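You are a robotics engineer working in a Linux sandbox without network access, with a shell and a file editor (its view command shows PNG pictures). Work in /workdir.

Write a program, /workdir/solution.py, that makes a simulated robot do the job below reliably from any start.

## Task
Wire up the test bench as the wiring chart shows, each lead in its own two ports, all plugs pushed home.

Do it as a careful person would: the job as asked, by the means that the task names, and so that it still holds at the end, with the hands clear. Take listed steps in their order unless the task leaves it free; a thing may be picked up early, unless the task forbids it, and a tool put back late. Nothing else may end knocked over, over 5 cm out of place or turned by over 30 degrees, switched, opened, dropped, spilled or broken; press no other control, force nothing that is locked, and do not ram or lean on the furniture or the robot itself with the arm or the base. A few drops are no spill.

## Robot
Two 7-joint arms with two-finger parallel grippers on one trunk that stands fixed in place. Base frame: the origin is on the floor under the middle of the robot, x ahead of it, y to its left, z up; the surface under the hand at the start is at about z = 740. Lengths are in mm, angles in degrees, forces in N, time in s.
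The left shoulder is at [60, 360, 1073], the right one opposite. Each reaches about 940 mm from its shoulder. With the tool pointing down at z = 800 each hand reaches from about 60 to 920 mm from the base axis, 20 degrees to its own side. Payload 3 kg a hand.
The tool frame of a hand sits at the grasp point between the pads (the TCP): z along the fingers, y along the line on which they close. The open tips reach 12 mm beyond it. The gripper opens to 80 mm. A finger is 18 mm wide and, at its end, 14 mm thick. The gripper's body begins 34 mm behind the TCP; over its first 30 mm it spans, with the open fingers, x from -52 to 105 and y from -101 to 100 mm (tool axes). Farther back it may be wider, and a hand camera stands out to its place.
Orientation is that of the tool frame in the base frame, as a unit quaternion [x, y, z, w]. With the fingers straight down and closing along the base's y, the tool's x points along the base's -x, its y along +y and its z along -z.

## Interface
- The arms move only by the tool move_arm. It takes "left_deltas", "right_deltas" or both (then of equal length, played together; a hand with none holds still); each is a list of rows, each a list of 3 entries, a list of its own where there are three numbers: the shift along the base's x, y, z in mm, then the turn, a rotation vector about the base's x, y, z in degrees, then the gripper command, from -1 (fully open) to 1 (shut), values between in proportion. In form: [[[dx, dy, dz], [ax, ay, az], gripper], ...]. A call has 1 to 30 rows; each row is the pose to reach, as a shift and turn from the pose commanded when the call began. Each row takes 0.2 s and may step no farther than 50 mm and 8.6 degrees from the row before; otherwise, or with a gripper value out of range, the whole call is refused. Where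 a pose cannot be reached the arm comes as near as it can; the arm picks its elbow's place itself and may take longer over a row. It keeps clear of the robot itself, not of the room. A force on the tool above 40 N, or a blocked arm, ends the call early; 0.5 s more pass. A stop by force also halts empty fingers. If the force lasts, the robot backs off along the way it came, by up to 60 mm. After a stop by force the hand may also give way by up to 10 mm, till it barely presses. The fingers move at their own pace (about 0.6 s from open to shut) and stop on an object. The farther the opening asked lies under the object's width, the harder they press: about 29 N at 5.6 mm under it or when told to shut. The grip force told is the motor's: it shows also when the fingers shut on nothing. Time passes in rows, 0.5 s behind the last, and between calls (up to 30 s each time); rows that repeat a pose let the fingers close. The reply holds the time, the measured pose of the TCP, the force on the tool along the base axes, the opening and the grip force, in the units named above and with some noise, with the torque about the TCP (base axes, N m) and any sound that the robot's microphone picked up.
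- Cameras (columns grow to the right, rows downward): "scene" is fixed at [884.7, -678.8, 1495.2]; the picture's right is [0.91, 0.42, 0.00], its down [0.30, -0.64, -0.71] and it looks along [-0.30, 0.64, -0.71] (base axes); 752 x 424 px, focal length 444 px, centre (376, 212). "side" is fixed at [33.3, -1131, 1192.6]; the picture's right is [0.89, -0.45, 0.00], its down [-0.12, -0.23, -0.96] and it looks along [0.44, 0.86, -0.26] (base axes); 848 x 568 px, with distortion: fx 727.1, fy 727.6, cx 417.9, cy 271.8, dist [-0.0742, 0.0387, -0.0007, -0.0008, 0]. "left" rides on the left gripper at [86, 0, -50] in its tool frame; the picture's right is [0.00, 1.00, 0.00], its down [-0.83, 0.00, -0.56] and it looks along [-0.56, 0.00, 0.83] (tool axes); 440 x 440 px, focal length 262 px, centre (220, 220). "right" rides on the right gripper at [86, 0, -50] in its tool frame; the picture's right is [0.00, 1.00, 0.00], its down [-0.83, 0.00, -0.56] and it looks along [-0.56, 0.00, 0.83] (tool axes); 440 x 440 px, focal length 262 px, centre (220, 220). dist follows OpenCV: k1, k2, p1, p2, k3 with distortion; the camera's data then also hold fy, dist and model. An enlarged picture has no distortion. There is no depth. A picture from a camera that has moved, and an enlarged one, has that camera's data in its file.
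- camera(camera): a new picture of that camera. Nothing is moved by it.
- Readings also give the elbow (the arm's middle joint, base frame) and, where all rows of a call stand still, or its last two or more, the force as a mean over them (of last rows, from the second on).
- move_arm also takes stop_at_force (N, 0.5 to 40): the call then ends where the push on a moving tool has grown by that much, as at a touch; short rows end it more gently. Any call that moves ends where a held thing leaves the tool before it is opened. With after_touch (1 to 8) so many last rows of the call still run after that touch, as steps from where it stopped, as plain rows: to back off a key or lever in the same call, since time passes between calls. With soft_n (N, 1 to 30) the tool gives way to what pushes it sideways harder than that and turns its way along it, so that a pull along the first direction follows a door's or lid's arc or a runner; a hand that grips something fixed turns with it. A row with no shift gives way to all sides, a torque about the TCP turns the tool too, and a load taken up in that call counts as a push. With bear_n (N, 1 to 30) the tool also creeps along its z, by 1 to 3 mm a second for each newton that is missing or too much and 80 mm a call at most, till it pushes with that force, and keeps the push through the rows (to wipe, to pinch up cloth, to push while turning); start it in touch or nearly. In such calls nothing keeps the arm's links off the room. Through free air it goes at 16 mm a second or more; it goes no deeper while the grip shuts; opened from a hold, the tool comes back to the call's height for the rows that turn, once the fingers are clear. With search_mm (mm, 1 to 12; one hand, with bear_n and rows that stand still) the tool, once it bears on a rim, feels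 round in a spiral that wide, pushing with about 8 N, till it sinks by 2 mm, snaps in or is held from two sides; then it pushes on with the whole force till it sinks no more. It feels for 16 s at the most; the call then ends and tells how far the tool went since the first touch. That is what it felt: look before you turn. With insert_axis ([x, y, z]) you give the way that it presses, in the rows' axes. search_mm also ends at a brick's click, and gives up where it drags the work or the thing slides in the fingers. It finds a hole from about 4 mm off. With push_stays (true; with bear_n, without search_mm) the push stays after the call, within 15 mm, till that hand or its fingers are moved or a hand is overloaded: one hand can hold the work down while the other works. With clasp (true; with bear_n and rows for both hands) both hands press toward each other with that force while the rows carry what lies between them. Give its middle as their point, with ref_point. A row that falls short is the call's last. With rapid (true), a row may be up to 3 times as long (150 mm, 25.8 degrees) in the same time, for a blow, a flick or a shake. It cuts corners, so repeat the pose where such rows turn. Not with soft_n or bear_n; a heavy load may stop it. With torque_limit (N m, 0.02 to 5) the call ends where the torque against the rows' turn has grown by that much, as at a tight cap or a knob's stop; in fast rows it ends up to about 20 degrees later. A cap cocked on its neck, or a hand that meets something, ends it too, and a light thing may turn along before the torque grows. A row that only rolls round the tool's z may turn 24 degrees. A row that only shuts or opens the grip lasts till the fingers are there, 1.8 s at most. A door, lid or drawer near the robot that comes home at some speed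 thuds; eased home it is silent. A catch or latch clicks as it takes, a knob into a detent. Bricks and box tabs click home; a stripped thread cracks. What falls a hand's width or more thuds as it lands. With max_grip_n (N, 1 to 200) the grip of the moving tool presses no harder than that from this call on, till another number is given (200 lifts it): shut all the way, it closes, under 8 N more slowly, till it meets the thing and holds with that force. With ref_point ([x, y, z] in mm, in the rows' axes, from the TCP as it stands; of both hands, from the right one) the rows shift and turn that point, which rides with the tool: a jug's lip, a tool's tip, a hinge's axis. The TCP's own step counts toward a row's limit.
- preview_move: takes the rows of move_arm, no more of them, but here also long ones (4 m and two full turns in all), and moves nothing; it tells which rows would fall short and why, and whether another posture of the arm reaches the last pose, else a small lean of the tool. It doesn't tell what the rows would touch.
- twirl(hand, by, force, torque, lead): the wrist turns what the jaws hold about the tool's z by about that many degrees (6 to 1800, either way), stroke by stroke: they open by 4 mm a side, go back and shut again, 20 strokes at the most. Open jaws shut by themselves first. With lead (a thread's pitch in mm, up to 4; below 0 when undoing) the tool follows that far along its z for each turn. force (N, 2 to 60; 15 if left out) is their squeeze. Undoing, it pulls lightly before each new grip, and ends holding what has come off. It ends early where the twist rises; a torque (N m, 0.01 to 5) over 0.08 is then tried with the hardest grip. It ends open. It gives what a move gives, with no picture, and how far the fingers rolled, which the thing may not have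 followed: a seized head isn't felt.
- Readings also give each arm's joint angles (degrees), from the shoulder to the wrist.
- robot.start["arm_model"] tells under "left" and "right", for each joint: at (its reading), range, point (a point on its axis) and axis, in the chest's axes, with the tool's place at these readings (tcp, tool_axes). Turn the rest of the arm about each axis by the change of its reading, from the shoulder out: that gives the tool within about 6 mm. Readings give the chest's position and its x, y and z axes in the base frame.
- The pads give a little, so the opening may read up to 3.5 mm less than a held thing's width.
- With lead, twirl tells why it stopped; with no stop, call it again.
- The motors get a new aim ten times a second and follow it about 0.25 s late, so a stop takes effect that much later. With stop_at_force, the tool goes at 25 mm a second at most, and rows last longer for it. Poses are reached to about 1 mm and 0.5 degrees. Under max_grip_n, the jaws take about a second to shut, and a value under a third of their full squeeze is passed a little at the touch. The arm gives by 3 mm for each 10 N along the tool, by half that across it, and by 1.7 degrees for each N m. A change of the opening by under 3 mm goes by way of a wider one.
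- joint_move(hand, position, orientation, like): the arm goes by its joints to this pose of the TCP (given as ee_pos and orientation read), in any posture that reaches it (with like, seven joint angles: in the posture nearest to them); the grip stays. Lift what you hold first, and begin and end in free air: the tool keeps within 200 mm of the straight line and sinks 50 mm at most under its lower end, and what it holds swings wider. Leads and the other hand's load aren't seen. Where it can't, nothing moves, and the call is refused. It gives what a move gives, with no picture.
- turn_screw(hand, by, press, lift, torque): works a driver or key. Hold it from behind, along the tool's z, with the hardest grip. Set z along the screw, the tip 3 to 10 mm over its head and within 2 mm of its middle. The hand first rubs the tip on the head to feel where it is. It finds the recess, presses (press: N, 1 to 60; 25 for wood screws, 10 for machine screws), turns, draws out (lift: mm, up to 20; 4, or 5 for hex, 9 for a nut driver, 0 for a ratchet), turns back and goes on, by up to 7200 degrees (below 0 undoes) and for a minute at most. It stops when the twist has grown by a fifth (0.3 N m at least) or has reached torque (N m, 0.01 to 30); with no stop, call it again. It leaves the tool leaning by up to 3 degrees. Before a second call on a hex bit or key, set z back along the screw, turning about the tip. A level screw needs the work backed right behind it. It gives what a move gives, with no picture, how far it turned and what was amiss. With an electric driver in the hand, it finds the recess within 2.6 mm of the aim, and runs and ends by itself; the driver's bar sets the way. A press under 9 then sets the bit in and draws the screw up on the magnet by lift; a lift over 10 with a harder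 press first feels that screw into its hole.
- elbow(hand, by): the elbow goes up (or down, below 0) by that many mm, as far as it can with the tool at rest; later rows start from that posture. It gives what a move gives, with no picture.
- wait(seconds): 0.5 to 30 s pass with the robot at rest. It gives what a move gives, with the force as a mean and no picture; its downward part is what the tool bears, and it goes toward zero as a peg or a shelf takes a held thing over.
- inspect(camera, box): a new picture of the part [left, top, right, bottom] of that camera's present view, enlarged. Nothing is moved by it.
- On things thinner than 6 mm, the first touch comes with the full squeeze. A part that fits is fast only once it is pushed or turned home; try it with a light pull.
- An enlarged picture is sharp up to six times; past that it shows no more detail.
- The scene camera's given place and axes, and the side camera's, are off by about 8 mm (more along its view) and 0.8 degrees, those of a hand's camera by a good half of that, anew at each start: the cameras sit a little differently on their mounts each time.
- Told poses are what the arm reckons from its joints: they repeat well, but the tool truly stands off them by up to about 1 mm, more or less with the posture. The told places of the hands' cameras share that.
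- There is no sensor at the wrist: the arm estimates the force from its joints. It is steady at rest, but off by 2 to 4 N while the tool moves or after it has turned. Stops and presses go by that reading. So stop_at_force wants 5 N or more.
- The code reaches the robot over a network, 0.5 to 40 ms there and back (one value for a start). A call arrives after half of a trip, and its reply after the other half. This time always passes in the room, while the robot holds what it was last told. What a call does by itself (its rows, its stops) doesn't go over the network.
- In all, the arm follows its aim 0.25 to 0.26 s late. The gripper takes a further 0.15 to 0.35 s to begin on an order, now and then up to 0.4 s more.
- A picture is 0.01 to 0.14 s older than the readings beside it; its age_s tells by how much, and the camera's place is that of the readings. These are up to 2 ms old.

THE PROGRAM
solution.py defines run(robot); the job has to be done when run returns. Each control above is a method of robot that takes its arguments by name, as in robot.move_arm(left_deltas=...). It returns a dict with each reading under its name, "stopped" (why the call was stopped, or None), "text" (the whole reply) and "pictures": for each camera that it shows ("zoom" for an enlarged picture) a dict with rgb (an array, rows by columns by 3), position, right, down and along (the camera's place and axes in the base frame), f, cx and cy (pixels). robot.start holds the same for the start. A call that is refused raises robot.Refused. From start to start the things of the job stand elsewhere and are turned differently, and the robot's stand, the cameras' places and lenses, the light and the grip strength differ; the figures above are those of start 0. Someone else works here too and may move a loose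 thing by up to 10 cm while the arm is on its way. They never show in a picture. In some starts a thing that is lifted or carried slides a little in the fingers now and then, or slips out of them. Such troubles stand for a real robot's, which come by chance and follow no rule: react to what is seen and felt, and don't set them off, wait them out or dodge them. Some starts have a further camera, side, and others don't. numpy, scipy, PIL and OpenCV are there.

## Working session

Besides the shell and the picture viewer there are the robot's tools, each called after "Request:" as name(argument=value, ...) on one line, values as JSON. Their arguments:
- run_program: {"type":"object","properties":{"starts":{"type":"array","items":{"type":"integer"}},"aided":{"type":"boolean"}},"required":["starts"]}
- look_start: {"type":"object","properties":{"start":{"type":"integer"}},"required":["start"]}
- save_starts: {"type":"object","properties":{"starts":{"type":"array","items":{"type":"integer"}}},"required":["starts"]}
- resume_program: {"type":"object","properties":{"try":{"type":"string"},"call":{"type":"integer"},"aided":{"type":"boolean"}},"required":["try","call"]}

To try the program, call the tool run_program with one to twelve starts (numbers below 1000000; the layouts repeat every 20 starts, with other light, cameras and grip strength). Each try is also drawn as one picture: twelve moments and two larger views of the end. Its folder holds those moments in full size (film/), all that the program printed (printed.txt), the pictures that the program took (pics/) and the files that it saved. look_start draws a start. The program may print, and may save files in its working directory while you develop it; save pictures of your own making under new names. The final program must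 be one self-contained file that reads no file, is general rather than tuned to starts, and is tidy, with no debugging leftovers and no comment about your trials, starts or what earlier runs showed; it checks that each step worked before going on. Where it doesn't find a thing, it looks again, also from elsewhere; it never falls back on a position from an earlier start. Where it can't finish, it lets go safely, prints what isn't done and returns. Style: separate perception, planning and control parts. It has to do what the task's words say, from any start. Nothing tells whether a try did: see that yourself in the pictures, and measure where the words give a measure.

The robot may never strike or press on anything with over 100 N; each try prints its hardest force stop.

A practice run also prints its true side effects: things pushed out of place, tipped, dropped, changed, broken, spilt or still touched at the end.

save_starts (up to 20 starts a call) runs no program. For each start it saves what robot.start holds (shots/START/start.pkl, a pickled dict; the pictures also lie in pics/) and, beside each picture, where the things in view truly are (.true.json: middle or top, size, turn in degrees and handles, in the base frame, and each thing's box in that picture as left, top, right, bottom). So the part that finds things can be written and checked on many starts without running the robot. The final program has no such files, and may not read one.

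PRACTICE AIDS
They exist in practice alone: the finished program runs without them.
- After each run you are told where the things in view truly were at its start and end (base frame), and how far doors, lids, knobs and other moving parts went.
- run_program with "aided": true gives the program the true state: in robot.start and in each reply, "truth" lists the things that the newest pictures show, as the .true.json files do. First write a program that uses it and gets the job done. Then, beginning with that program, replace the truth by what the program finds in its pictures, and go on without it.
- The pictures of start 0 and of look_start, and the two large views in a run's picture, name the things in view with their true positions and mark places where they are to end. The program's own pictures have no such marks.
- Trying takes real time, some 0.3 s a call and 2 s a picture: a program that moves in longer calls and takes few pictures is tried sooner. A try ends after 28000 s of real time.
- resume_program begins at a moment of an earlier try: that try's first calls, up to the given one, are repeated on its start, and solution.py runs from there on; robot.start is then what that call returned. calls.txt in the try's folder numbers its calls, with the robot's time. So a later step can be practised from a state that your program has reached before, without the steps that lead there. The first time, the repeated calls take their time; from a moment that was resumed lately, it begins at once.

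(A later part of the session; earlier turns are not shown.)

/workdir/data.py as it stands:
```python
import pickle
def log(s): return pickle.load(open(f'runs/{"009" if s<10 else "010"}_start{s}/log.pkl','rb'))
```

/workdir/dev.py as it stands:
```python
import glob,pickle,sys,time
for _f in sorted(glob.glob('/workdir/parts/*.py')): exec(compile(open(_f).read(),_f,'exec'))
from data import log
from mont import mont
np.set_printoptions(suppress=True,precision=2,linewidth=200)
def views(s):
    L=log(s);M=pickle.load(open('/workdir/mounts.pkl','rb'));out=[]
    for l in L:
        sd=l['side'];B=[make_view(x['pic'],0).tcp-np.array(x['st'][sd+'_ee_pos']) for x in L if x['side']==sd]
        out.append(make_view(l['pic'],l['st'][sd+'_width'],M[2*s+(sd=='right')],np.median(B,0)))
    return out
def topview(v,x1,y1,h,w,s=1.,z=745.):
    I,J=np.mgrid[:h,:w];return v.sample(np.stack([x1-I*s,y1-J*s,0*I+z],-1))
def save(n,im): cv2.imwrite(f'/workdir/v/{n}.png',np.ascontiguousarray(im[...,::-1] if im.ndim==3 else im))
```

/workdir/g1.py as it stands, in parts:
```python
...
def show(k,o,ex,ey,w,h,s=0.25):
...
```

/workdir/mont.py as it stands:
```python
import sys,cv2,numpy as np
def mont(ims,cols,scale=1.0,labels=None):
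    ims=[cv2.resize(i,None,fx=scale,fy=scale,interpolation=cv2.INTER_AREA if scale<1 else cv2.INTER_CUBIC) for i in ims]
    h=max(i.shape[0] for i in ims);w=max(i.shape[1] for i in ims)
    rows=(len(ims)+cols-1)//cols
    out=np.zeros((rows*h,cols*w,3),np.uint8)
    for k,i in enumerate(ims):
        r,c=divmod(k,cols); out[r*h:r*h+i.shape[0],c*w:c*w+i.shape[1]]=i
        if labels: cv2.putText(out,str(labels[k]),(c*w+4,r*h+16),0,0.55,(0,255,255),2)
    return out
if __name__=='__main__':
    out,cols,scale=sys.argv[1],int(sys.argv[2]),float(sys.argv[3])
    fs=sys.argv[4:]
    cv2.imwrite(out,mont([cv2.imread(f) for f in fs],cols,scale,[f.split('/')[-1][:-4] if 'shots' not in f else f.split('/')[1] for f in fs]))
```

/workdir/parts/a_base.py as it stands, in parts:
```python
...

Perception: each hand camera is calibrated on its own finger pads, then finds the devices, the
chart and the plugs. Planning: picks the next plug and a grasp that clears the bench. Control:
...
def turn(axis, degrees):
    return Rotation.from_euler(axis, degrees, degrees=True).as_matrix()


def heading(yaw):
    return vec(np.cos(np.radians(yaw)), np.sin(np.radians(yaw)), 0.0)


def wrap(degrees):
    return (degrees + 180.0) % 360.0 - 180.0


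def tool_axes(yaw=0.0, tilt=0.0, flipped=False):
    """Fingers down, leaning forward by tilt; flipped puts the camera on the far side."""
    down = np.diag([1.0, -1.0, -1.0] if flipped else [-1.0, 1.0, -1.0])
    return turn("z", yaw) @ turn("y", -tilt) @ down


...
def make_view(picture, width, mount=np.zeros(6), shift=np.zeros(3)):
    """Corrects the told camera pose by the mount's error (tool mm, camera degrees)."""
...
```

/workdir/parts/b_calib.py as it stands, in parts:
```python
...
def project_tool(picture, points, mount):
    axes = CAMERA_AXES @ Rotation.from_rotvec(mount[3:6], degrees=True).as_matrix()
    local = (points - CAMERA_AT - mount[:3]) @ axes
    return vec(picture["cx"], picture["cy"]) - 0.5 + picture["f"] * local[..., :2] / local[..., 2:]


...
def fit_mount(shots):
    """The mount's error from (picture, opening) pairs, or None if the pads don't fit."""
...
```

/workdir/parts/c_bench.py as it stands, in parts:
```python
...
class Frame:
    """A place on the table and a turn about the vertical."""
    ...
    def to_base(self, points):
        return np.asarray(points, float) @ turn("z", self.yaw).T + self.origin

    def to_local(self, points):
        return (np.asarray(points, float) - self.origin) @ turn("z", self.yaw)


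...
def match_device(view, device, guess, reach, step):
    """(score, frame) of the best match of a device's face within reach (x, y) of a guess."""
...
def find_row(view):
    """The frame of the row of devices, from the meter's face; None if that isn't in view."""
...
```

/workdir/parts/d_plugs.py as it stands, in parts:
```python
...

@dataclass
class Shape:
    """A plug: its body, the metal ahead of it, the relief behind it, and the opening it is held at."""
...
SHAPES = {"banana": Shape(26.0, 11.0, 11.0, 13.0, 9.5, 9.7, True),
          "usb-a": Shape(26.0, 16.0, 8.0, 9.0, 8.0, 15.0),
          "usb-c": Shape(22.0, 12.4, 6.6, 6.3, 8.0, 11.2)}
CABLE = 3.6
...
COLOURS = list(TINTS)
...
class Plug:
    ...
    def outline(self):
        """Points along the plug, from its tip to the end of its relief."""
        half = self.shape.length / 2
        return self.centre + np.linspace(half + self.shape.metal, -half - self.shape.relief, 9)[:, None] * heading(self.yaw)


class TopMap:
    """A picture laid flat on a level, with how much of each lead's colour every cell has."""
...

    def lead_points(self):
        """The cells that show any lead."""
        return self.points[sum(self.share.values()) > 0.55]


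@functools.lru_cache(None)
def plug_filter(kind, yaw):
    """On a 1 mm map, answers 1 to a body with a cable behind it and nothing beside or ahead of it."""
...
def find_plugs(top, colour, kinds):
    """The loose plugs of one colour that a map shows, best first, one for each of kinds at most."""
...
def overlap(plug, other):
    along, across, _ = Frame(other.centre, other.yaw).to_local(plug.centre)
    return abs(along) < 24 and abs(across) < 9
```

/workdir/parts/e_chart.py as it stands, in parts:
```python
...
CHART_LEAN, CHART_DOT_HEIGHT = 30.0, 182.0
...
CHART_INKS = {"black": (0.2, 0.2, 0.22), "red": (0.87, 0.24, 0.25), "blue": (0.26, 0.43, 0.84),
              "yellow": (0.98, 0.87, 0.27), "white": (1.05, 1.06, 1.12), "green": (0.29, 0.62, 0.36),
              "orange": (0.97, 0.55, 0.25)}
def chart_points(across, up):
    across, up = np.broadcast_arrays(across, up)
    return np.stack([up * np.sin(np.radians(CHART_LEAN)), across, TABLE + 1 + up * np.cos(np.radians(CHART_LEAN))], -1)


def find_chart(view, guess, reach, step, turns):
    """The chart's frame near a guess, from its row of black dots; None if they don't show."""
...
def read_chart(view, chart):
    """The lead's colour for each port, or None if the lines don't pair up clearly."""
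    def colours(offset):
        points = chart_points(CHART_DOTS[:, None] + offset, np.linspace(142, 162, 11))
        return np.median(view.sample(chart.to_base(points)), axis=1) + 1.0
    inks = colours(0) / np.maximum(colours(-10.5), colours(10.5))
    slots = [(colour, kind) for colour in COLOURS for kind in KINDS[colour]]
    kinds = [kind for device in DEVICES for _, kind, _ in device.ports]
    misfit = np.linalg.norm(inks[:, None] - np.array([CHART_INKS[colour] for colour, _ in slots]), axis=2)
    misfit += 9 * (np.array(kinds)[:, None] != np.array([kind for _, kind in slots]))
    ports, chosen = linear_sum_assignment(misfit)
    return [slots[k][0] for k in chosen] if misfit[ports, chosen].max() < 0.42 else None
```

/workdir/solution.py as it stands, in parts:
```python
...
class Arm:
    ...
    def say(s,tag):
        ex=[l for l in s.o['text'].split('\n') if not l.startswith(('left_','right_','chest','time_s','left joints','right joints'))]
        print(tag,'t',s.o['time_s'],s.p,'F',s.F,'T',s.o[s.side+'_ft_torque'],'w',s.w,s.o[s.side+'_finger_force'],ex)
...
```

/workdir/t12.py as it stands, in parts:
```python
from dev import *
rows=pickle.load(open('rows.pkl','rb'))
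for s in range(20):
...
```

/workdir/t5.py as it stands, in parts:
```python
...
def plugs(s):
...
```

```bash
cd /workdir; python3 - <<'E'
s=open('parts/e_chart.py').read()
s=s.replace('''    inks = colours(0) / np.maximum(colours(-10.5), colours(10.5))
''','''    inks = np.array([colours(offset) for offset in (-1.5, 0, 1.5)]) / np.maximum(colours(-10.5), colours(10.5))
''').replace("np.linalg.norm(inks[:, None] - np.array([CHART_INKS[colour] for colour, _ in slots]), axis=2)","np.linalg.norm(inks[:, :, None] - np.array([CHART_INKS[colour] for colour, _ in slots]), axis=3).min(0)")
open('parts/e_chart.py','w').write(s)
E
cat > parts/f_plan.py <<'E'

# ----------------------------------------------------------------------------------------------
# Planning
# ----------------------------------------------------------------------------------------------

FINGER_HALF, FINGER_TIP, FINGER_THICK = 9.0, 12.4, 14.3
STANDOFF = 7.0
UPRIGHT_PLUG = np.array([[0.0, 0.0, -1.0], [0.0, -1.0, 0.0], [-1.0, 0.0, 0.0]])


@dataclass(eq=False)
class Port:
    """A socket's mouth, and the axes (ahead, left, up) of a plug that sits in it."""
    name: str
    kind: str
    hand: str
    place: np.ndarray
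    axes: np.ndarray
    colour: str
    filled: bool = False
    failures: int = 0

    @property
    def upright(self):
        return self.axes[2, 0] < -0.5

    def plug_box(self, cable=0.0):
        shape = SHAPES[self.kind]
        half = vec(0, shape.width, shape.height) / 2
        return Box(self.place, self.axes, -half - (shape.length + shape.relief + cable, 0, 0), half)


@dataclass
class Box:
    origin: np.ndarray
    axes: np.ndarray
    low: np.ndarray
    high: np.ndarray

    def distance(self, points):
        local = (points - self.origin) @ self.axes
        outside = np.maximum(self.low - local, local - self.high)
        return np.linalg.norm(np.maximum(outside, 0), axis=-1) + np.minimum(outside.max(-1), 0)

    def corners(self, margin=0.0):
        return corners(self.low - margin, self.high + margin) @ self.axes.T + self.origin


class Bench:
    """What is known of the bench: the devices, the ports, the chart and the loose plugs."""

    def __init__(self, row, frames, chart, colours):
        self.row, self.frames = row, frames
        self.fixed = [Box(frames[device.name].origin, turn("z", row.yaw), vec(*low), vec(*high))
                      for device in DEVICES for low, high in device.solids]
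        self.chart = Box(chart.origin + TABLE * UP, turn("z", chart.yaw) @ turn("y", CHART_LEAN),
                         vec(-8, -220, 0), vec(40, 220, 310))
        places = [(device, *port) for device in DEVICES for port in device.ports]
        self.ports = [Port(name, kind, device.hand, frames[device.name].to_base(place),
                           turn("z", row.yaw) @ (np.eye(3) if device.plane != place[2] else UPRIGHT_PLUG), colour)
                      for (device, name, kind, place), colour in zip(places, colours)]
        self.loose = []
        self.clutter = np.zeros((0, 3))
        self.clutter_colour = np.zeros(0, int)

    def open_ports(self):
        return [port for port in self.ports if not port.filled]

    def loose_kinds(self, colour):
        return tuple(port.kind for port in self.open_ports() if port.colour == colour)

    def solids(self):
        return self.fixed + [self.chart] + [port.plug_box(6) for port in self.ports if port.filled]

    def hidden(self):
        """Corner points of what must not be taken for a loose plug."""
        return ([box.corners(1.0) for box in self.fixed]
                + [port.plug_box().corners(3.0) for port in self.ports if port.filled])

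    def depth(self, point):
        """How far a point lies in front of the devices."""
        return -self.row.to_local(point)[..., 0]


@dataclass
class Grasp:
    """How a plug sits in the hand.

    posture: the arm's posture; tilt: the fingers' forward lean; lead: from the TCP to the body's
    front; floor: from the fingertips to the table; gap: between each open finger and the body;
    skew: the fingers' turn from the plug as it lies, which closing takes out.
    """
    kind: str
    posture: str
    tilt: float
    lead: float
    floor: float = 1.0
    gap: float = 6.0
    skew: float = 0.0

    @property
    def opening(self):
        return SHAPES[self.kind].width + 2 * self.gap

    def pose(self, front, axes):
        """The TCP and the tool's axes for a plug with its body's front and its axes there."""
        lean = np.radians(self.tilt)
        height = self.floor + FINGER_HALF * np.sin(lean) + FINGER_TIP * np.cos(lean) - SHAPES[self.kind].height / 2
        return front + axes @ vec(-self.lead, 0, height), axes @ tool_axes(0, self.tilt, self.posture != "plain")

    def pick_pose(self, plug):
        held = plug.centre + (plug.shape.length / 2 - self.lead) * heading(plug.yaw)
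        return self.pose(held + self.lead * heading(plug.yaw + self.skew), turn("z", plug.yaw + self.skew))

    def port_pose(self, port, back=0.0):
        return self.pose(port.place - back * port.axes[:, 0], port.axes)


def box_points(low, high, step):
    """Points on the faces of a box."""
    lines = [np.linspace(a, b, max(2, int(np.ceil((b - a) / step)) + 1)) for a, b in zip(low, high)]
    points = np.array(list(itertools.product(*lines)))
    return points[((points == low) | (points == high)).any(1)]


@functools.lru_cache(None)
def hand_points(opening):
    """Points on the fingers and on the rest of the hand (tool frame)."""
    half = opening / 2
    finger = [box_points((-FINGER_HALF, half, -5), (FINGER_HALF, half + FINGER_THICK, FINGER_TIP), 6)]
    for part in np.linspace(0.15, 1, 6):
        finger.append(box_points((-9 - 4 * part, half + 8 + 8 * part, -5 - 29 * part),
                                 (9 + 4 * part, half + 17 + 20 * part, -4 - 29 * part), 7))
    finger = np.concatenate(finger)
    body = [box_points((-21, -101, -60), (21, 101, -34), 9), box_points((-29, -101, -100), (29, 101, -66), 15),
            box_points((-52, -16, -81), (-25, 16, -45), 9), box_points((-44, -44, -240), (44, 44, -105), 22)]
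    camera = vec((28, -95), (72, -67), (95, -50.5), (108, -70), (87, -84), (28, -102))
    for (a, b), y in itertools.product(zip(camera[:-1], camera[1:]), (-13, 0, 13)):
        body.append(np.insert(np.linspace(a, b, 5), 1, y, axis=1))
    return np.r_[finger, finger * vec(1, -1, 1)], np.concatenate(body)


def clearance(bench, poses, opening):
    """The least room that the hand has to spare at these poses; below 0 it comes too near."""
    least = np.inf
    for points, margin, floor in zip(hand_points(opening), (2.5, 5.0), (-1.0, 8.0)):
        placed = np.concatenate([points @ axes.T + tcp for tcp, axes in poses])
        middle, spread = placed.mean(0), np.linalg.norm(np.ptp(placed, axis=0))
        if placed[:, 2].min() < TABLE + floor:
            return placed[:, 2].min() - TABLE - floor
        for box in bench.solids():
            if box.distance(middle) < spread:
                least = min(least, box.distance(placed).min() - margin)
    return least


def raised(pose, *heights):
    return [(pose[0] + height * UP, pose[1]) for height in heights]


def crowding(bench, plug, grasp):
    """Square mm of other leads under the fingers, between them, and of other plugs under the hand."""
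    tcp, axes = grasp.pick_pose(plug)
    along, across, _ = Frame(plug.centre, plug.yaw).to_local(bench.clutter).T
    own = ((bench.clutter_colour == COLOURS.index(plug.colour)) & (np.abs(along) < 45)
           & (np.abs(across) < plug.shape.width / 2 + 2.5))
    own |= (np.abs(across) < plug.shape.width / 2 + 2) & (along > -plug.shape.length / 2 - 2) & (
        along < plug.shape.length / 2 + plug.shape.metal + 3) & np.isin(
            bench.clutter_colour, [COLOURS.index("white"), COLOURS.index("black")]) & (np.abs(along) > plug.shape.length / 2 - 2)
    along, across, _ = Frame(tcp, plug.yaw + grasp.skew).to_local(bench.clutter[~own]).T
    level = np.abs(along - 2.4 * np.sin(2 * np.radians(grasp.tilt))) < FINGER_HALF + 1.5
    beside = np.abs(across) - grasp.opening / 2
    under = level & (beside > -1) & (beside < FINGER_THICK + 1)
    between = level & (beside <= -1)
    on_top = level & (np.abs(across) < plug.shape.width / 2)
    count = under.sum() + between.sum() if grasp.floor < CABLE else 0.15 * under.sum() + on_top.sum()
    fingers, body = (points @ axes.T + tcp for points in hand_points(grasp.opening))
    low = np.r_[fingers, body]
    low = low[low[:, 2] < TABLE + 15]
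    for other in bench.loose:
        if other is not plug and np.linalg.norm(other.centre - tcp) < 150:
            count += 150 * (cKDTree(other.outline()[:, :2]).query(low[:, :2])[0].min() < other.shape.width / 2 + 3)
    return float(count)


def holds_for(bench, port):
    """The ways to hold a plug that leave the hand clear at this port, plainest first."""
    if port.upright:
        ways = [("rolling", 45, 19.0)]
    else:
        ways = [("plain", 0, 13.5), ("plain", 10, 14.5), ("plain", 20, 16.0)]
        ways += [("leaning", 40, 18.5), ("leaning", 45, 19.0)] if port.hand == "left" else []
    holds = [Grasp(port.kind, *way) for way in ways]
    holds = [hold for hold in holds if clearance(bench, approach(bench, port, hold) + [hold.port_pose(port)],
                                                 SHAPES[port.kind].width + 6) > 0]
    return [hold for hold in holds if hold.posture == holds[0].posture]


def approach(bench, port, grasp):
    """The last poses of a held plug's way, from above its port down to the port's axis."""
    before = grasp.port_pose(port, SHAPES[port.kind].metal + STANDOFF + 13)
    return raised(before, 25 if port.upright else 38, 0)


def carry_path(bench, port, grasp, start):
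    """From the pick to the port's axis: up, well clear of the devices, along them, and down."""
    ahead = heading(bench.row.yaw)
    above, before = approach(bench, port, grasp)
    height = TABLE + 125 if port.upright else above[0][2]

    def clear_of_row(point):
        return point * vec(1, 1, 0) - max(0, 100 - bench.depth(point)) * ahead + height * UP
    path = [(start[0] + 20 * UP - 5 * ahead, start[1]), (clear_of_row(start[0]), start[1])]
    if port.upright:
        level = turn("z", bench.row.yaw) @ tool_axes(0, grasp.tilt, True)
        path += [(clear_of_row(above[0]), level @ turn("z", -roll)) for roll in (0, 60, 120)]
    return path + [(clear_of_row(above[0]), above[1]), above, before]


def best_grasp(bench, plug, grasps, effort):
    """(cost, grasp) of the cheapest grasp whose way down is clear, or None."""
    clear = {}
    ranked = sorted(((effort(grasp), k) for k, grasp in enumerate(grasps)))
    best = None
    for cost, k in ranked:
        grasp = grasps[k]
        if best and cost >= best[0]:
            break
        key = (grasp.tilt, grasp.lead, grasp.skew, grasp.gap)
        if key not in clear:
            clear[key] = clearance(bench, raised(grasp.pick_pose(plug), 0, 15, 30, 50, 75), grasp.opening) > 0
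        if clear[key]:
            cost += crowding(bench, plug, grasp)
            if best is None or cost < best[0]:
                best = (cost, grasp)
    return best


def plugging_grasp(bench, plug, holds):
    """The best grasp that takes a plug straight to its port."""
    askew = wrap(plug.yaw - bench.row.yaw)
    limit = 100 if holds and holds[0].posture == "plain" else 45
    grasps = [Grasp(plug.kind, hold.posture, hold.tilt, hold.lead + more, 1.0, gap, -np.sign(askew) * skew)
              for hold in holds for more in (0, 3) for gap in (6, 3.5) for skew in (0, 8, 16)
              if abs(askew) - skew < limit]
    nominal = {hold.tilt: hold.lead for hold in holds}
    return best_grasp(bench, plug, grasps, lambda grasp: (
        0.1 * abs(grasp.tilt - holds[0].tilt) + 0.4 * abs(grasp.skew) + grasp.lead - nominal[grasp.tilt] + 6 - grasp.gap))


def shifting_grasp(bench, plug):
    """The best grasp for only moving a plug to a better place."""
    askew = wrap(plug.yaw - bench.row.yaw)
    grasps = [Grasp(plug.kind, "plain", tilt, lead, floor, gap, skew)
              for tilt in (0, 20) for lead in (5, 13, 21, 29) for floor in (1.0, CABLE + 0.7) for gap in (6, 3.5)
              for skew in (0, 15, -15, -30 * np.sign(askew), -45 * np.sign(askew)) + ((180,) if abs(askew) > 100 else ())
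              if abs(wrap(askew + skew)) < 115]
    return best_grasp(bench, plug, grasps, lambda grasp: (
        0.1 * grasp.tilt + 0.5 * (abs(grasp.skew) % 180) + 0.8 * abs(grasp.lead - 13) + 3 * grasp.floor - grasp.gap))


def in_the_way(bench, port, plug):
    """Whether a plug in this port would keep the fingers from that loose plug."""
    along, across, _ = Frame(port.place, bench.row.yaw).to_local(plug.centre)
    return -along < (60 if port.upright else 85) and abs(across) < 42


def free_spot(bench, plug, goal):
    """The roomiest place near a plug to lay it down, pointing at the devices."""
    here = bench.row.to_local(plug.centre)
    spots = bench.row.to_base([(-depth, here[1] + shift, here[2]) for depth in range(110, 211, 10)
                               for shift in range(-130, 131, 10)])
    along, across, _ = Frame(plug.centre, plug.yaw).to_local(bench.clutter).T
    own = (bench.clutter_colour == COLOURS.index(plug.colour)) & (along > -110) & (along < 30) & (np.abs(across) < 12 - 0.25 * along)
    others = cKDTree(np.r_[bench.clutter[~own, :2], [[0.0, 0.0]]])
    room = np.min([others.query((spots + step * heading(bench.row.yaw))[:, :2])[0] for step in (-15, 0, 15)], axis=0)
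    ends = [port.place for port in bench.ports if port.filled and port.colour == plug.colour]
    cost = (-np.minimum(room, 38) + 0.06 * np.linalg.norm(spots - plug.centre, axis=1)
            + 0.05 * np.linalg.norm(spots - goal, axis=1)
            + sum(np.maximum(np.linalg.norm(spots - end, axis=1) - 250, 0) for end in ends)
            + np.maximum(np.abs(bench.row.to_local(spots)[:, 1] + 70) - 410, 0))
    return spots[cost.argmin()]


@dataclass
class Step:
    """The next thing to do with a plug: put it in its port, or first move it aside."""
    port: Port
    plug: Plug
    posture: str
    shift: bool


CROWDED = 22.0


def next_step(bench, ports, hand, posture):
    """The cheapest step toward one of these ports, for a robot now using that hand and posture."""
    options = []
    for port in ports:
        holds = holds_for(bench, port)
        for plug in bench.loose:
            if (plug.colour, plug.kind) != (port.colour, port.kind) or not holds:
                continue
            blockers = [other for other in bench.loose if other is not plug and in_the_way(bench, port, other)]
            grasp = plugging_grasp(bench, plug, holds)
            offset = bench.row.to_local(plug.centre)[1] - bench.row.to_local(port.place)[1]
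            cost = (0.03 * abs(offset) + 0.04 * bench.depth(plug.centre) + 12 * port.upright + 15 * port.failures
                    + 25 * (port.hand != hand) + 6 * (port.hand == hand and holds[0].posture != posture))
            if grasp is None or grasp[0] > CROWDED:
                options.append((cost + 100, Step(port, plug, "plain", True)))
            elif blockers and port.failures < 3:
                target = next(other for other in bench.open_ports() if other.colour == blockers[0].colour)
                options.append((cost + 120, Step(target, blockers[0], "plain", True)))
            else:
                options.append((cost + 0.5 * grasp[0], Step(port, plug, holds[0].posture, False)))
    return min(options, key=lambda option: option[0])[1] if options else None

E
cat > parts/g_control.py <<'E'

# ----------------------------------------------------------------------------------------------
# Control: one hand
# ----------------------------------------------------------------------------------------------

SIDES = {"left": 1, "right": -1}
# Each posture of an arm: where it is entered, and the left arm's joint angles there.
POSTURES = {"plain": (tool_axes(), (5, 5, 5, 130, 0, 45, 5)),
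            "leaning": (tool_axes(0, 40, True), (-19, 22, 20, 125, -145, 13, -42)),
            "rolling": (tool_axes(0, 45, True), (96, 68, -53, 121, 44, 4, -134))}
SAFE_HEIGHT = TABLE + 190


class Hand:
    def __init__(self, robot, side):
        self.robot, self.side = robot, side
        self.mount, self.shifts = np.zeros(6), []
        self.posture, self.opening = "plain", 80.0
        self.update(robot.start)

    def update(self, reply):
        self.tcp = vec(*reply[self.side + "_ee_pos"])
        self.axes = Rotation.from_quat(reply[self.side + "_orientation"]).as_matrix()
        self.width = reply[self.side + "_width"]
        self.text = reply.get("text") or ""
        self.stopped = reply.get("stopped")

    def row(self, tcp, axes):
        spin = Rotation.from_matrix(axes @ self.axes.T).as_rotvec(degrees=True)
        return [(tcp - self.tcp).tolist(), spin.tolist(), 1 - self.opening / 40]

    def send(self, poses, **options):
        rows = [self.row(*pose) for pose in poses]
        self.update(self.robot.move_arm(**{self.side + "_deltas": rows}, **options))

    def steps(self, path, stride, swing):
        """A path cut into poses no farther apart than stride and swing."""
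        poses, (tcp, axes) = [], (self.tcp, self.axes)
        for goal, goal_axes in path:
            spin = Rotation.from_matrix(goal_axes @ axes.T).as_rotvec()
            count = int(max(np.linalg.norm(goal - tcp) / stride, np.degrees(np.linalg.norm(spin)) / swing)) + 1
            poses += [(tcp + part * (goal - tcp), Rotation.from_rotvec(part * spin).as_matrix() @ axes)
                      for part in np.arange(1, count + 1) / count]
            tcp, axes = goal, goal_axes
        return poses

    def follow(self, path, stride=40.0, **options):
        """Moves through the poses of a path; True if the last one was reached."""
        poses = self.steps(path, stride, 7.5)
        while poses:
            count = 1
            while count < min(len(poses), 30) and np.trace(poses[count][1] @ self.axes.T) > -0.6:
                count += 1
            self.send(poses[:count], **options)
            if self.stopped or not self.is_at(poses[count - 1], 6.0):
                return False
            poses = poses[count:]
        return True

    def is_at(self, pose, slack):
        spin = Rotation.from_matrix(pose[1] @ self.axes.T).magnitude()
        return np.linalg.norm(pose[0] - self.tcp) < slack and np.degrees(spin) < slack / 2

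    def can_follow(self, path):
        rows = [self.row(*pose) for pose in self.steps(path, 400, 65)]
        return "fall short" not in self.robot.preview_move(**{self.side + "_deltas": rows})["text"]

    def grip(self, opening):
        self.opening = opening
        self.send([(self.tcp, self.axes)])

    def rise(self, height=SAFE_HEIGHT):
        return [(self.tcp + max(0.0, height - self.tcp[2]) * UP, self.axes)]

    def travel(self, tcp, axes):
        """Goes to a pose over the top of everything on the bench."""
        height = max(min(SAFE_HEIGHT, tcp[2] + 40), min(self.tcp[2], tcp[2]))
        return self.follow(self.rise(height) + [(tcp + max(0.0, height - tcp[2]) * UP, axes), (tcp, axes)])

    def take_posture(self, posture):
        if posture == self.posture:
            return True
        sign = SIDES[self.side]
        axes, joints = POSTURES[posture]
        for place in (vec(540, sign * 230, 1010), vec(500, sign * 330, 1050)):
            self.travel(place, POSTURES[self.posture][0] if self.posture else self.axes)
            try:
                self.update(self.robot.joint_move(
                    hand=self.side, position=place.tolist(), orientation=Rotation.from_matrix(axes).as_quat().tolist(),
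                    like=(np.array(joints) * np.resize([sign, 1], 7)).tolist()))
            except self.robot.Refused:
                continue
            if self.is_at((place, axes), 10.0):
                self.posture = posture
                return True
        return False

    def park(self):
        self.opening = 80.0
        self.take_posture("plain")
        self.travel(vec(420, SIDES[self.side] * 590, 1040), POSTURES[self.posture][0])

    def picture(self, box=None):
        if box is None:
            reply = self.robot.camera(camera=self.side)
        else:
            reply = self.robot.inspect(camera=self.side, box=[int(edge) for edge in box])
        picture = next(iter(reply["pictures"].values()))
        self.shifts.append(make_view(picture, self.width).tcp - self.tcp)
        return picture

    def view_of(self, picture):
        return make_view(picture, self.width, self.mount, np.median(self.shifts[-5:], axis=0))

    def look(self, points=None):
        """A view from where the hand is, enlarged to hold just these points if any are given."""
        if points is None:
            return self.view_of(self.picture())
        pixels = project_tool({"f": 262.0, "cx": 220, "cy": 220}, (points - self.tcp) @ self.axes, self.mount)
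        size = np.clip(np.ptp(pixels, axis=0).max() + 12, 90, 438)
        low = np.clip((pixels.min(0) + pixels.max(0) - size) / 2, 0, 439 - size).astype(int)
        return self.view_of(self.picture(np.r_[low, low + int(size)]))

    def look_down_at(self, point, height, yaw):
        """Brings the camera nearly over a point, with the TCP at that height."""
        self.opening = 80.0
        if self.posture == "plain":
            return self.travel(point * vec(1, 1, 0) + height * UP + 5 * heading(yaw), tool_axes(yaw, -18))
        return self.travel(point * vec(1, 1, 0) + height * UP - (0.42 * (height - TABLE)) * heading(yaw),
                           tool_axes(yaw, 42, True))

    def calibrate(self):
        """Finds the camera's true place from the pads at three openings."""
        shots = [(self.picture(), self.width)]
        for opening, box in ((42, (100, 200, 340, 440)), (16, (130, 250, 310, 430))):
            self.grip(opening)
            shots.append((self.picture(box), self.width))
        self.grip(80)
        mount = fit_mount(shots)
        if mount is not None:
            self.mount = mount
        return mount is not None

E
cat > parts/h_job.py <<'E'

# ----------------------------------------------------------------------------------------------
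# Control: the job
# ----------------------------------------------------------------------------------------------

class NotFound(Exception):
    pass


class Job:
    MAX_STEPS, MAX_FAILURES = 70, 7

    def __init__(self, robot):
        self.hands = {side: Hand(robot, side) for side in SIDES}
        self.hand = None
        self.bench = None

    def use(self, side):
        """Makes that hand the working one; the other waits out of its way."""
        if self.hand is not self.hands[side]:
            self.hands["left" if side == "right" else "right"].park()
            self.hand = self.hands[side]
        return self.hand

    # ---- Getting to know the bench

    def calibrate(self, side):
        hand = self.use(side)
        for y, tilt in ((170, 27), (330, 10), (250, -15)):
            hand.travel(vec(520, SIDES[side] * y, 1100), tool_axes(0, tilt))
            if hand.calibrate():
                return
        raise NotFound(f"the {side} camera could not be calibrated")

    def locate_row(self):
        hand = self.use("left")
        for x, y in ((500, 0), (500, 200), (500, -150), (620, 50), (400, 50)):
            hand.travel(vec(x, y, 1030), tool_axes(0, 8))
            row = find_row(hand.look())
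            if row is not None:
                return row
        raise NotFound("the devices were not found")

    def read_wiring(self, row):
        hand = self.use("left")
        for back, y in ((150, -60), (190, 40), (120, -140)):
            hand.travel(row.to_base((-back, y, 1120)), tool_axes(row.yaw, 27))
            guess = Frame(row.to_base((180, -50, 0)), row.yaw)
            chart = find_chart(hand.look(), guess, (80, 240, 0), 2.5, range(-18, 19, 2))
            if chart is None:
                continue
            view = hand.look(chart.to_base(chart_points(vec(-215, 215, -215, 215), vec(100, 100, 230, 230))))
            chart = find_chart(view, chart, (16, 5, 10), 1.0, np.arange(-2, 2.1, 0.5))
            colours = chart and read_chart(view, chart)
            if colours:
                return chart, colours
        raise NotFound("the chart could not be read")

    def view_device(self, device, frame, back=0.0, aside=0.0):
        hand = self.use(device.hand)
        hand.opening = 80.0
        place, tilt = ((-40, -5), (5, -18))[device.plane != "front"]
        hand.travel(frame.to_base((place - back, aside, 915)), tool_axes(frame.yaw, tilt))
        return hand.look(frame.to_base(corners((-55, -device.extent[0] - 20, 760), (20, device.extent[0] + 20, 790))
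                                       if device.plane == "front" else
                                       corners((-55, -device.extent[0] - 15, 772), (110, device.extent[0] + 15, 772))))

    def locate_device(self, device, row):
        frame = Frame(row.to_base((0, device.row_y, 0)), row.yaw)
        for back, aside in ((0, 0), (50, 0), (30, 40), (30, -40)):
            view = self.view_device(device, frame, back, aside)
            score, found = match_device(view, device, frame, (30, 30), 1.0)
            score, found = match_device(view, device, found, (3, 3), 0.25)
            if score > 0.35:
                return found
        raise NotFound(f"the {device.name} was not found")

    def survey(self):
        self.calibrate("right")
        self.calibrate("left")
        row = self.locate_row()
        chart, colours = self.read_wiring(row)
        frames = {device.name: self.locate_device(device, row) for device in DEVICES}
        run = frames[DEVICES[0].name].origin - frames[DEVICES[-1].name].origin
        yaw = float(np.degrees(np.arctan2(-run[0], run[1])))
        origin = np.mean([frames[device.name].origin - device.row_y * heading(yaw + 90) for device in DEVICES], axis=0)
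        self.bench = Bench(Frame(origin, yaw), frames, chart, colours)

    # ---- Keeping track of the loose plugs

    def map_table(self, view, middle, reach, step):
        """Notes the leads and loose plugs that a view shows within reach of a point."""
        bench = self.bench
        top = TopMap(view, middle[:2] - reach, middle[:2] + reach, step, TABLE + 5, bench.hidden())
        local = bench.row.to_local(top.points)
        top.restrict((local[..., 0] < 15) & (local[..., 0] > -330) & (local[..., 1] > -590))
        keep = ~top.shows(bench.clutter, 0)
        points, colours = top.lead_points()
        bench.clutter = np.r_[bench.clutter[keep], points]
        bench.clutter_colour = np.r_[bench.clutter_colour[keep], colours]
        loose = []
        for colour in COLOURS:
            kinds = bench.loose_kinds(colour)
            found = find_plugs(top, colour, kinds) if kinds else []
            unseen = [plug for plug in bench.loose if plug.colour == colour and not top.shows(plug.centre[None], 14)[0]]
            found = [plug for plug in found if top.shows(plug.centre[None], 14)[0]
                     or not any(overlap(plug, other) for other in unseen)]
            loose += merge_plugs(found + [plug for plug in unseen if not any(overlap(plug, other) for other in found)], kinds)
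        bench.loose = loose

    def overview(self, y, depth=120.0, height=TABLE + 235):
        middle = self.bench.row.to_base((-depth, y, TABLE))
        self.hand.look_down_at(middle, height, self.bench.row.yaw)
        self.map_table(self.hand.look(), middle, vec(210, 270), 1.0)

    def search(self, side, thorough=False):
        """Looks over the part of the table where that hand's leads lie."""
        self.use(side)
        stops = (-30, 240) if side == "left" else (-390, -170)
        for y in stops:
            self.overview(y + (60 * SIDES[side] if thorough else 0), 170 if thorough else 120)

    def close_look(self, plug):
        """The same plug as seen from just above it, or None if it is gone."""
        self.hand.look_down_at(plug.centre, TABLE + 115, self.bench.row.yaw)
        view = self.hand.look(plug.centre + corners((-85, -85, 0), (85, 85, 0)))
        self.map_table(view, plug.centre, vec(95, 95), 0.5)
        near = [other for other in self.bench.loose if other.colour == plug.colour
                and np.linalg.norm(other.centre - plug.centre) < 22]
        return min(near, key=lambda other: np.linalg.norm(other.centre - plug.centre), default=None)

    # ---- Handling a plug

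    def pick_up(self, plug, grasp):
        """Closes the fingers on a plug; returns their height above plan, or None after a miss."""
        hand, pose = self.hand, grasp.pick_pose(plug)
        hand.opening = grasp.opening
        above, near = raised(pose, 75, 15)
        if hand.follow([(above[0] * vec(1, 1, 0) + hand.tcp[2] * UP, above[1]), above, near], 25):
            hand.follow([pose], 2.5, stop_at_force=8)
            high = hand.tcp[2] - pose[0][2]
            if high + grasp.floor < SHAPES[plug.kind].height * 0.55:
                hand.grip(0)
                if hand.width > 1.5:
                    return high
        self.let_go(grasp.opening)
        return None

    def let_go(self, opening):
        hand = self.hand
        hand.grip(opening)
        hand.follow([(hand.tcp - 22 * hand.axes[:, 2], hand.axes)], 8)
        hand.follow(hand.rise(TABLE + 110), 25)

    def holding(self, grasp):
        return abs(self.hand.width - SHAPES[grasp.kind].held) < 1.0

    def lay_down(self, grasp, spot, yaw):
        hand, shape = self.hand, SHAPES[grasp.kind]
        pose = grasp.pose(spot + shape.length / 2 * heading(yaw), turn("z", yaw))
        hand.follow(hand.rise(TABLE + 48) + raised(pose, max(35, hand.tcp[2] - pose[0][2]), 16), 15)
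        hand.follow(raised(pose, 1.5), 2.5, stop_at_force=8)
        self.let_go(shape.width + 12)

    def shift(self, port, plug):
        """Moves a plug to a free place where it can be taken squarely."""
        choice = shifting_grasp(self.bench, plug)
        if choice is None or self.pick_up(plug, choice[1]) is None:
            return False
        grasp, hand = choice[1], self.hand
        spot = free_spot(self.bench, plug, port.place)
        hand.follow([(hand.tcp + 20 * UP - 10 * heading(self.bench.row.yaw), hand.axes)], 10)
        if grasp.skew == 180:
            self.lay_down(grasp, spot, self.bench.row.yaw + np.sign(wrap(plug.yaw - self.bench.row.yaw)) * 90)
        else:
            self.lay_down(grasp, spot, self.bench.row.yaw)
        return True

    def press_home(self, port, grasp):
        """Feels the held plug into its port; True once it has clicked in at full depth."""
        hand, ahead = self.hand, port.axes[:, 0]
        home = grasp.port_pose(port)
        for search in (4, 7):
            hand.follow([grasp.port_pose(port, SHAPES[port.kind].metal + STANDOFF)], 3, stop_at_force=8)
            if not self.holding(grasp):
                return False
            hand.send([(hand.tcp, hand.axes)] * 3, bear_n=15, search_mm=search, insert_axis=ahead.tolist())
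            short = (home[0] - hand.tcp) @ ahead
            if "snap" in hand.text and short < 5:
                return True
            hand.follow([(hand.tcp - (SHAPES[port.kind].metal + STANDOFF + 4 - short) * ahead, hand.axes)], 4)
        return False

    def plug_in(self, port, plug):
        hand, bench = self.hand, self.bench
        holds = [hold for hold in holds_for(bench, port) if hold.posture == hand.posture]
        choice = plugging_grasp(bench, plug, holds)
        if choice is None or choice[0] > CROWDED:
            return False
        grasp = choice[1]
        pose = grasp.pick_pose(plug)
        if not hand.can_follow(raised(pose, 75, 0) + carry_path(bench, port, grasp, pose) + [grasp.port_pose(port)]):
            plug.awkward = True
            return False
        high = self.pick_up(plug, grasp)
        if high is None:
            return False
        grasp.floor += high
        path = carry_path(bench, port, grasp, (hand.tcp, hand.axes))
        hand.follow(path[:1], 8)
        if self.holding(grasp) and hand.follow(path[1:], 20) and self.press_home(port, grasp):
            port.filled = True
            bench.loose.remove(plug)
            self.let_go(SHAPES[port.kind].width + 7)
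            return True
        if hand.width > 1.5:
            self.put_back(port, plug, grasp)
        else:
            self.let_go(grasp.opening)
        return False

    def put_back(self, port, plug, grasp):
        hand, bench = self.hand, self.bench
        if port.upright and hand.axes[2, 0] < 0.5:
            back = carry_path(bench, port, grasp, grasp.pick_pose(plug))[2:-1][::-1]
            start = min(range(len(back)), key=lambda k: Rotation.from_matrix(back[k][1] @ hand.axes.T).magnitude())
            hand.follow(hand.rise(TABLE + 110) + back[start:], 20)
        else:
            away = max(0.0, 90 - bench.depth(hand.tcp)) * heading(bench.row.yaw)
            hand.follow([(hand.rise(TABLE + 70)[0][0] - away, hand.axes)], 15)
        self.lay_down(grasp, free_spot(bench, plug, port.place), bench.row.yaw)

    def do_step(self, step):
        hand = self.use(step.port.hand)
        plug = self.close_look(step.plug) if hand.take_posture(step.posture) else None
        if plug is None or plug.kind != step.plug.kind:
            done = False
        elif step.shift:
            self.shift(step.port, plug)
            done = False
        else:
            done = self.plug_in(step.port, plug)
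        step.port.failures += not done
        self.overview(self.bench.row.to_local(step.plug.centre + step.port.place)[1] / 2 - self.bench.row.to_local(np.zeros(3))[1] / 2)

    def wire(self):
        bench = self.bench
        self.search("right")
        self.search("left")
        searches = 0
        for _ in range(self.MAX_STEPS):
            ports = [port for port in bench.open_ports() if port.failures < self.MAX_FAILURES]
            if not ports:
                break
            step = next_step(bench, ports, self.hand.side, self.hand.posture)
            if step is not None:
                self.do_step(step)
            elif searches < 6:
                searches += 1
                self.search(ports[0].hand, searches % 2 == 0)
            else:
                break

    def finish(self):
        for hand in sorted(self.hands.values(), key=lambda hand: hand is not self.hand):
            hand.park()


def run(robot):
    job = Job(robot)
    try:
        job.survey()
        job.wire()
        for port in job.bench.open_ports():
            print(f"Not done: the {port.colour} lead is not in {port.name}.")
    except NotFound as problem:
        print(f"Not done: no lead is plugged in, because {problem}.")
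    job.finish()
E
python3 - <<'E'
s=open('/workdir/parts/d_plugs.py').read()
a=s.index('    def lead_points');b=s.index('@functools.lru_cache(None)\ndef plug_filter')
s=s[:a]+'''    def restrict(self, inside):
        self.valid &= inside
        for share in self.share.values():
            share *= inside

    def shows(self, points, margin):
        """Whether the map shows each of these places and the margin round it."""
        seen = ndimage.minimum_filter(self.valid, int(2 * margin / self.step) + 1, mode="constant")
        return ndimage.map_coordinates(seen, ((points[:, :2] - self.low) / self.step).T, order=0)

    def lead_points(self):
        """The square mm that show a lead, and each one's colour."""
        stride = int(round(1.0 / self.step))
        shares = np.array([self.share[colour][::stride, ::stride] for colour in COLOURS])
        labels = ndimage.label(shares.max(0) > 0.5)[0]
        lead = (labels > 0) & (np.bincount(labels.ravel())[labels] > 25)
        return self.points[::stride, ::stride][lead], shares.argmax(0)[lead]


'''+s[b:]+'''
def merge_plugs(plugs, kinds):
    """At most one plug for each of kinds; of two alike, the one seen first counts."""
    left, kept = list(kinds), []
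    for plug in plugs:
        if plug.kind in left:
            left.remove(plug.kind)
            kept.append(plug)
    return kept

'''
s=s.replace('@dataclass\nclass Plug:','@dataclass(eq=False)\nclass Plug:')
open('/workdir/parts/d_plugs.py','w').write(s)
s=open('/workdir/parts/h_job.py').read()
s=s.replace("self.bench.row.to_local(step.plug.centre + step.port.place)[1] / 2 - self.bench.row.to_local(np.zeros(3))[1] / 2","self.bench.row.to_local((step.plug.centre + step.port.place) / 2)[1]")
open('/workdir/parts/h_job.py','w').write(s)
E
cat > debug.py <<'E'


# ==== development hooks ====
import pickle as _pk, time as _tm, traceback as _tb
np.set_printoptions(suppress=True, precision=1, linewidth=200)
_S = dict(n=0, t=0, truth=None, views=[], t0=_tm.time())
def _p(*a): print(f"[{_S['n']} t{_S['t']:.0f}]", *a, flush=True)
class _Spy:
    def __init__(s, r): s.r = r; s.start = r.start; s.Refused = r.Refused
    def __getattr__(s, k):
        def f(**kw):
            _S['n'] += 1
            try: o = getattr(s.r, k)(**kw)
            except s.r.Refused as e: _p('REFUSED', k, e); raise
            _S['t'] = o.get('time_s', _S['t']); _S['truth'] = o.get('truth') or _S['truth']
            ex = [l[:150] for l in (o.get('text') or '').split('\n') if l and not l.startswith(('left_', 'right_', 'chest', 'time_s', 'left joints', 'right joints', 'stops so far')) and 'every row is in' not in l]
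            if ex and k not in ('camera', 'inspect'): _p('  ~', k, ' | '.join(ex).replace('the commanded pose is now the measured one', '').replace('stopped in row 3 ', ''))
            return o
        return f
def _wrap(cls, name, show):
    old = getattr(cls, name)
    def f(s, *a, **k):
        r = old(s, *a, **k); m = show(s, r, *a)
        if m: _p(name, m)
        return r
    setattr(cls, name, f)
def _pl(p): return p and f"{p.colour}/{p.kind[-1]} {p.centre[:2]} {p.yaw:.0f} s{p.score:.2f}"
def _tr(colour, at):
    T = [t for t in _S['truth'] or [] if t['name'] == colour + ' plug']
    if not T: return ''
    t = min(T, key=lambda t: np.linalg.norm(at - t['centre'])); return f"true {t['centre']} yaw{wrap(t['yaw']+90):.0f} tilt{t['tilt']}"
def _view(s, v, pic):
    _S['views'].append((_S['n'], s.side, v, _S['truth']))
_wrap(Hand, 'view_of', _view)
_wrap(Hand, 'calibrate', lambda s, r: f"{s.side} {r} {s.mount}")
_wrap(Job, 'locate_device', lambda s, r, d, row: f"{d.name} {r.origin[:2]}")
_wrap(Job, 'read_wiring', lambda s, r, row: f"{row.origin} {row.yaw} {r[1]}")
_wrap(Job, 'close_look', lambda s, r, p: f"{_pl(r)} {_tr(p.colour, p.centre)}")
_wrap(Job, 'pick_up', lambda s, r, p, g: f"{g.posture} tilt{g.tilt} lead{g.lead} floor{g.floor:.1f} gap{g.gap} skew{g.skew:.0f} crowd{crowding(s.bench,p,g):.0f} -> high {r if r is None else round(r,1)} w{s.hand.width}")
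_wrap(Job, 'press_home', lambda s, r, p, g: f"{p.name} {r} off {(s.hand.tcp-g.port_pose(p)[0])@p.axes} w{s.hand.width}")
_wrap(Job, 'lay_down', lambda s, r, g, sp, y: f"{sp}")
_wrap(Job, 'search', lambda s, r, *a: f"{[_pl(p) for p in s.bench.loose]}")
_do = Job.do_step
def _do2(s, st):
    _p('STEP', 'SHIFT' if st.shift else 'plug', st.port.name, st.posture, _pl(st.plug), 'loose', len(s.bench.loose), '/', len(s.bench.open_ports()), f"real{_tm.time()-_S['t0']:.0f}")
    _S.setdefault('benches', []).append((_S['n'], _pk.dumps(_plain(s.bench)))); return _do(s, st)
Job.do_step = _do2
def _plain(o):
    if isinstance(o, (list, tuple)): return type(o)(_plain(x) for x in o)
    if isinstance(o, dict): return {k: _plain(v) for k, v in o.items()}
    if hasattr(o, '__dict__'): return dict(_cls=type(o).__name__, **_plain(o.__dict__))
    return o
_fin = Job.finish
def _fin2(s):
    if s.bench is not None:
        _S.setdefault('benches', []).append((_S['n'], _pk.dumps(_plain(s.bench))))
        _p('RESULT filled', sum(p.filled for p in s.bench.ports), 'failures', sum(p.failures for p in s.bench.ports))
        for d in DEVICES[::-1]:
            s.use(d.hand).take_posture('plain'); s.view_device(d, s.bench.frames[d.name])
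    _fin(s)
Job.finish = _fin2
_run = run
def run(robot):
    try: _run(_Spy(robot))
    except Exception: _tb.print_exc(file=__import__('sys').stdout)
    _pk.dump((_plain(_S['views']), _S.get('benches')), open('dbg.pkl', 'wb'))
E
cat > build.sh <<'E'
#!/bin/sh
cd /workdir; cat parts/*.py > solution.py; [ "$1" = final ] || cat debug.py >> solution.py; python3 -m py_compile solution.py && wc -l solution.py
E
chmod +x build.sh; ./build.sh
cat > t13.py <<'E'
from dev import *
rows=pickle.load(open('rows.pkl','rb'));cols='black red black red blue yellow blue yellow white green orange white green orange'.split()
for s in range(0,20):
    V=views(s);row=Frame(rows[s],0);b=Bench(row,{d.name:Frame(row.to_base((0,d.row_y,0)),0) for d in DEVICES},Frame(row.to_base((150,-50,0)),0),cols)
    j=Job.__new__(Job);j.bench=b
    for k in (6,7,0,1): j.map_table(V[k],vec(rows[s][0]-120,V[k].eye[1],740),vec(210,230),1.)
    if s==0: print([(p.name,[(h.posture,h.tilt) for h in holds_for(b,p)]) for p in b.ports])
    t=time.time();hand,post='left','plain';seq=[len(b.loose)]
    for i in range(25):
        st=next_step(b,b.open_ports(),hand,post)
        if st is None: break
        hand,post=st.port.hand,st.posture
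        if st.shift:
            g=shifting_grasp(b,st.plug);sp=free_spot(b,st.plug,st.port.place);seq.append(f'<{st.plug.colour} d{b.depth(st.plug.centre):.0f} y{st.plug.yaw:.0f} {g and round(g[0])}>');st.port.failures+=1
        else: st.port.filled=True;b.loose.remove(st.plug);seq.append(st.port.name.split()[1])
        k=(b.clutter_colour==COLOURS.index(st.plug.colour))&(np.linalg.norm(b.clutter-st.plug.centre,axis=1)<100)&(abs(Frame(st.plug.centre,st.plug.yaw).to_local(b.clutter)[:,1])<25);b.clutter=b.clutter[~k];b.clutter_colour=b.clutter_colour[~k]
        if st.shift: st.plug.centre=sp;st.plug.yaw=0
    print(s,*seq,round(time.time()-t))
E
time python3 t13.py
```

```text
1416 solution.py
[('supply -', [('leaning', 40), ('leaning', 45)]), ('supply +', [('leaning', 40), ('leaning', 45)]), ('tester IN-', [('leaning', 40), ('leaning', 45)]), ('tester IN+', [('plain', 20)]), ('tester LO', [('plain', 0), ('plain', 10), ('plain', 20)]), ('tester HI', [('plain', 0), ('plain', 10), ('plain', 20)]), ('meter COM', [('rolling', 45)]), ('meter V', [('rolling', 45)]), ('charger 1', [('plain', 0), ('plain', 10), ('plain', 20)]), ('charger 2', [('plain', 0), ('plain', 10), ('plain', 20)]), ('charger 3', [('plain', 0), ('plain', 10), ('plain', 20)]), ('phone A', [('plain', 0), ('plain', 10), ('plain', 20)]), ('phone B', [('plain', 0), ('plain', 10), ('plain', 20)]), ('phone C', [('plain', 0), ('plain', 10), ('plain', 20)])]
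0 14 HI V COM A C B 1 2 3 <red d67 y-4 -3> IN+ LO IN- - + 9
1 14 LO IN+ HI IN- - + COM V 2 <white d160 y4 16> 1 <white d152 y8 14> A <orange d40 y17 -2> C B 3 19
2 14 - + IN- IN+ LO COM HI B 1 2 C A V <orange d178 y17 19> 3 19
3 14 LO HI + - IN- IN+ COM V 1 C 3 A B <green d163 y21 13> 2 16
4 14 + IN+ LO V COM HI 1 B A 2 C 3 <black d329 y88 -3> - <black d330 y-90 -3> IN- 7
5 14 LO HI IN+ IN- + V COM B 3 C <white d46 y2 -1> 2 A 1 <black d231 y-171 21> - 10
6 14 LO HI - COM V B 1 C 3 <green d12 y-38 30> 2 <white d176 y-5 16> A <red d28 y2 9> + <red d29 y0 9> IN- IN+ 35
7 14 - + IN+ LO B 1 2 3 C A COM HI V <black d7 y28 None> IN- 28
8 14 LO IN+ HI - + IN- 3 C B 2 A <white d170 y8 16> 1 <blue d28 y15 10> COM <yellow d97 y37 9> V 24
9 13 - + IN+ LO HI COM V 1 A B C 2 3 7
10 14 LO HI - + V COM C 1 B A 2 3 <red d37 y-32 14> IN+ IN- 15
11 13 LO IN+ - COM HI 2 C B A 1 <yellow d146 y-32 12> V <black d71 y11 -3> + IN- 16
12 14 IN+ HI LO + - IN- V COM 1 B A 2 C 3 11
13 13 IN+ + V HI LO C 2 A 3 COM <black d150 y8 7> - <black d152 y11 12> IN- <green d137 y38 17> B 43
14 13 HI LO V COM 3 C B A 2 <red d54 y32 28> IN+ IN- <black d193 y-137 8> - <red d27 y30 None> + 37
15 13 IN+ + - IN- V COM LO HI C 2 3 B A 12
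16 14 HI LO IN+ - + IN- V COM 1 2 A 3 C B 8
17 14 HI LO IN+ - IN- + C B 1 <orange d14 y-19 19> 2 A 3 <yellow d25 y6 10> V <blue d100 y32 11> COM 32
18 14 - + IN- IN+ LO HI COM V 2 C B <orange d16 y-28 20> 3 <white d165 y0 57> 1 <white d164 y0 6> A 25
19 14 LO IN+ IN- - COM HI A 1 3 C B 2 <red d91 y-6 7> + <yellow d156 y13 19> V 21
real	8m30.485s
user	8m20.699s
sys	0m9.846s
```

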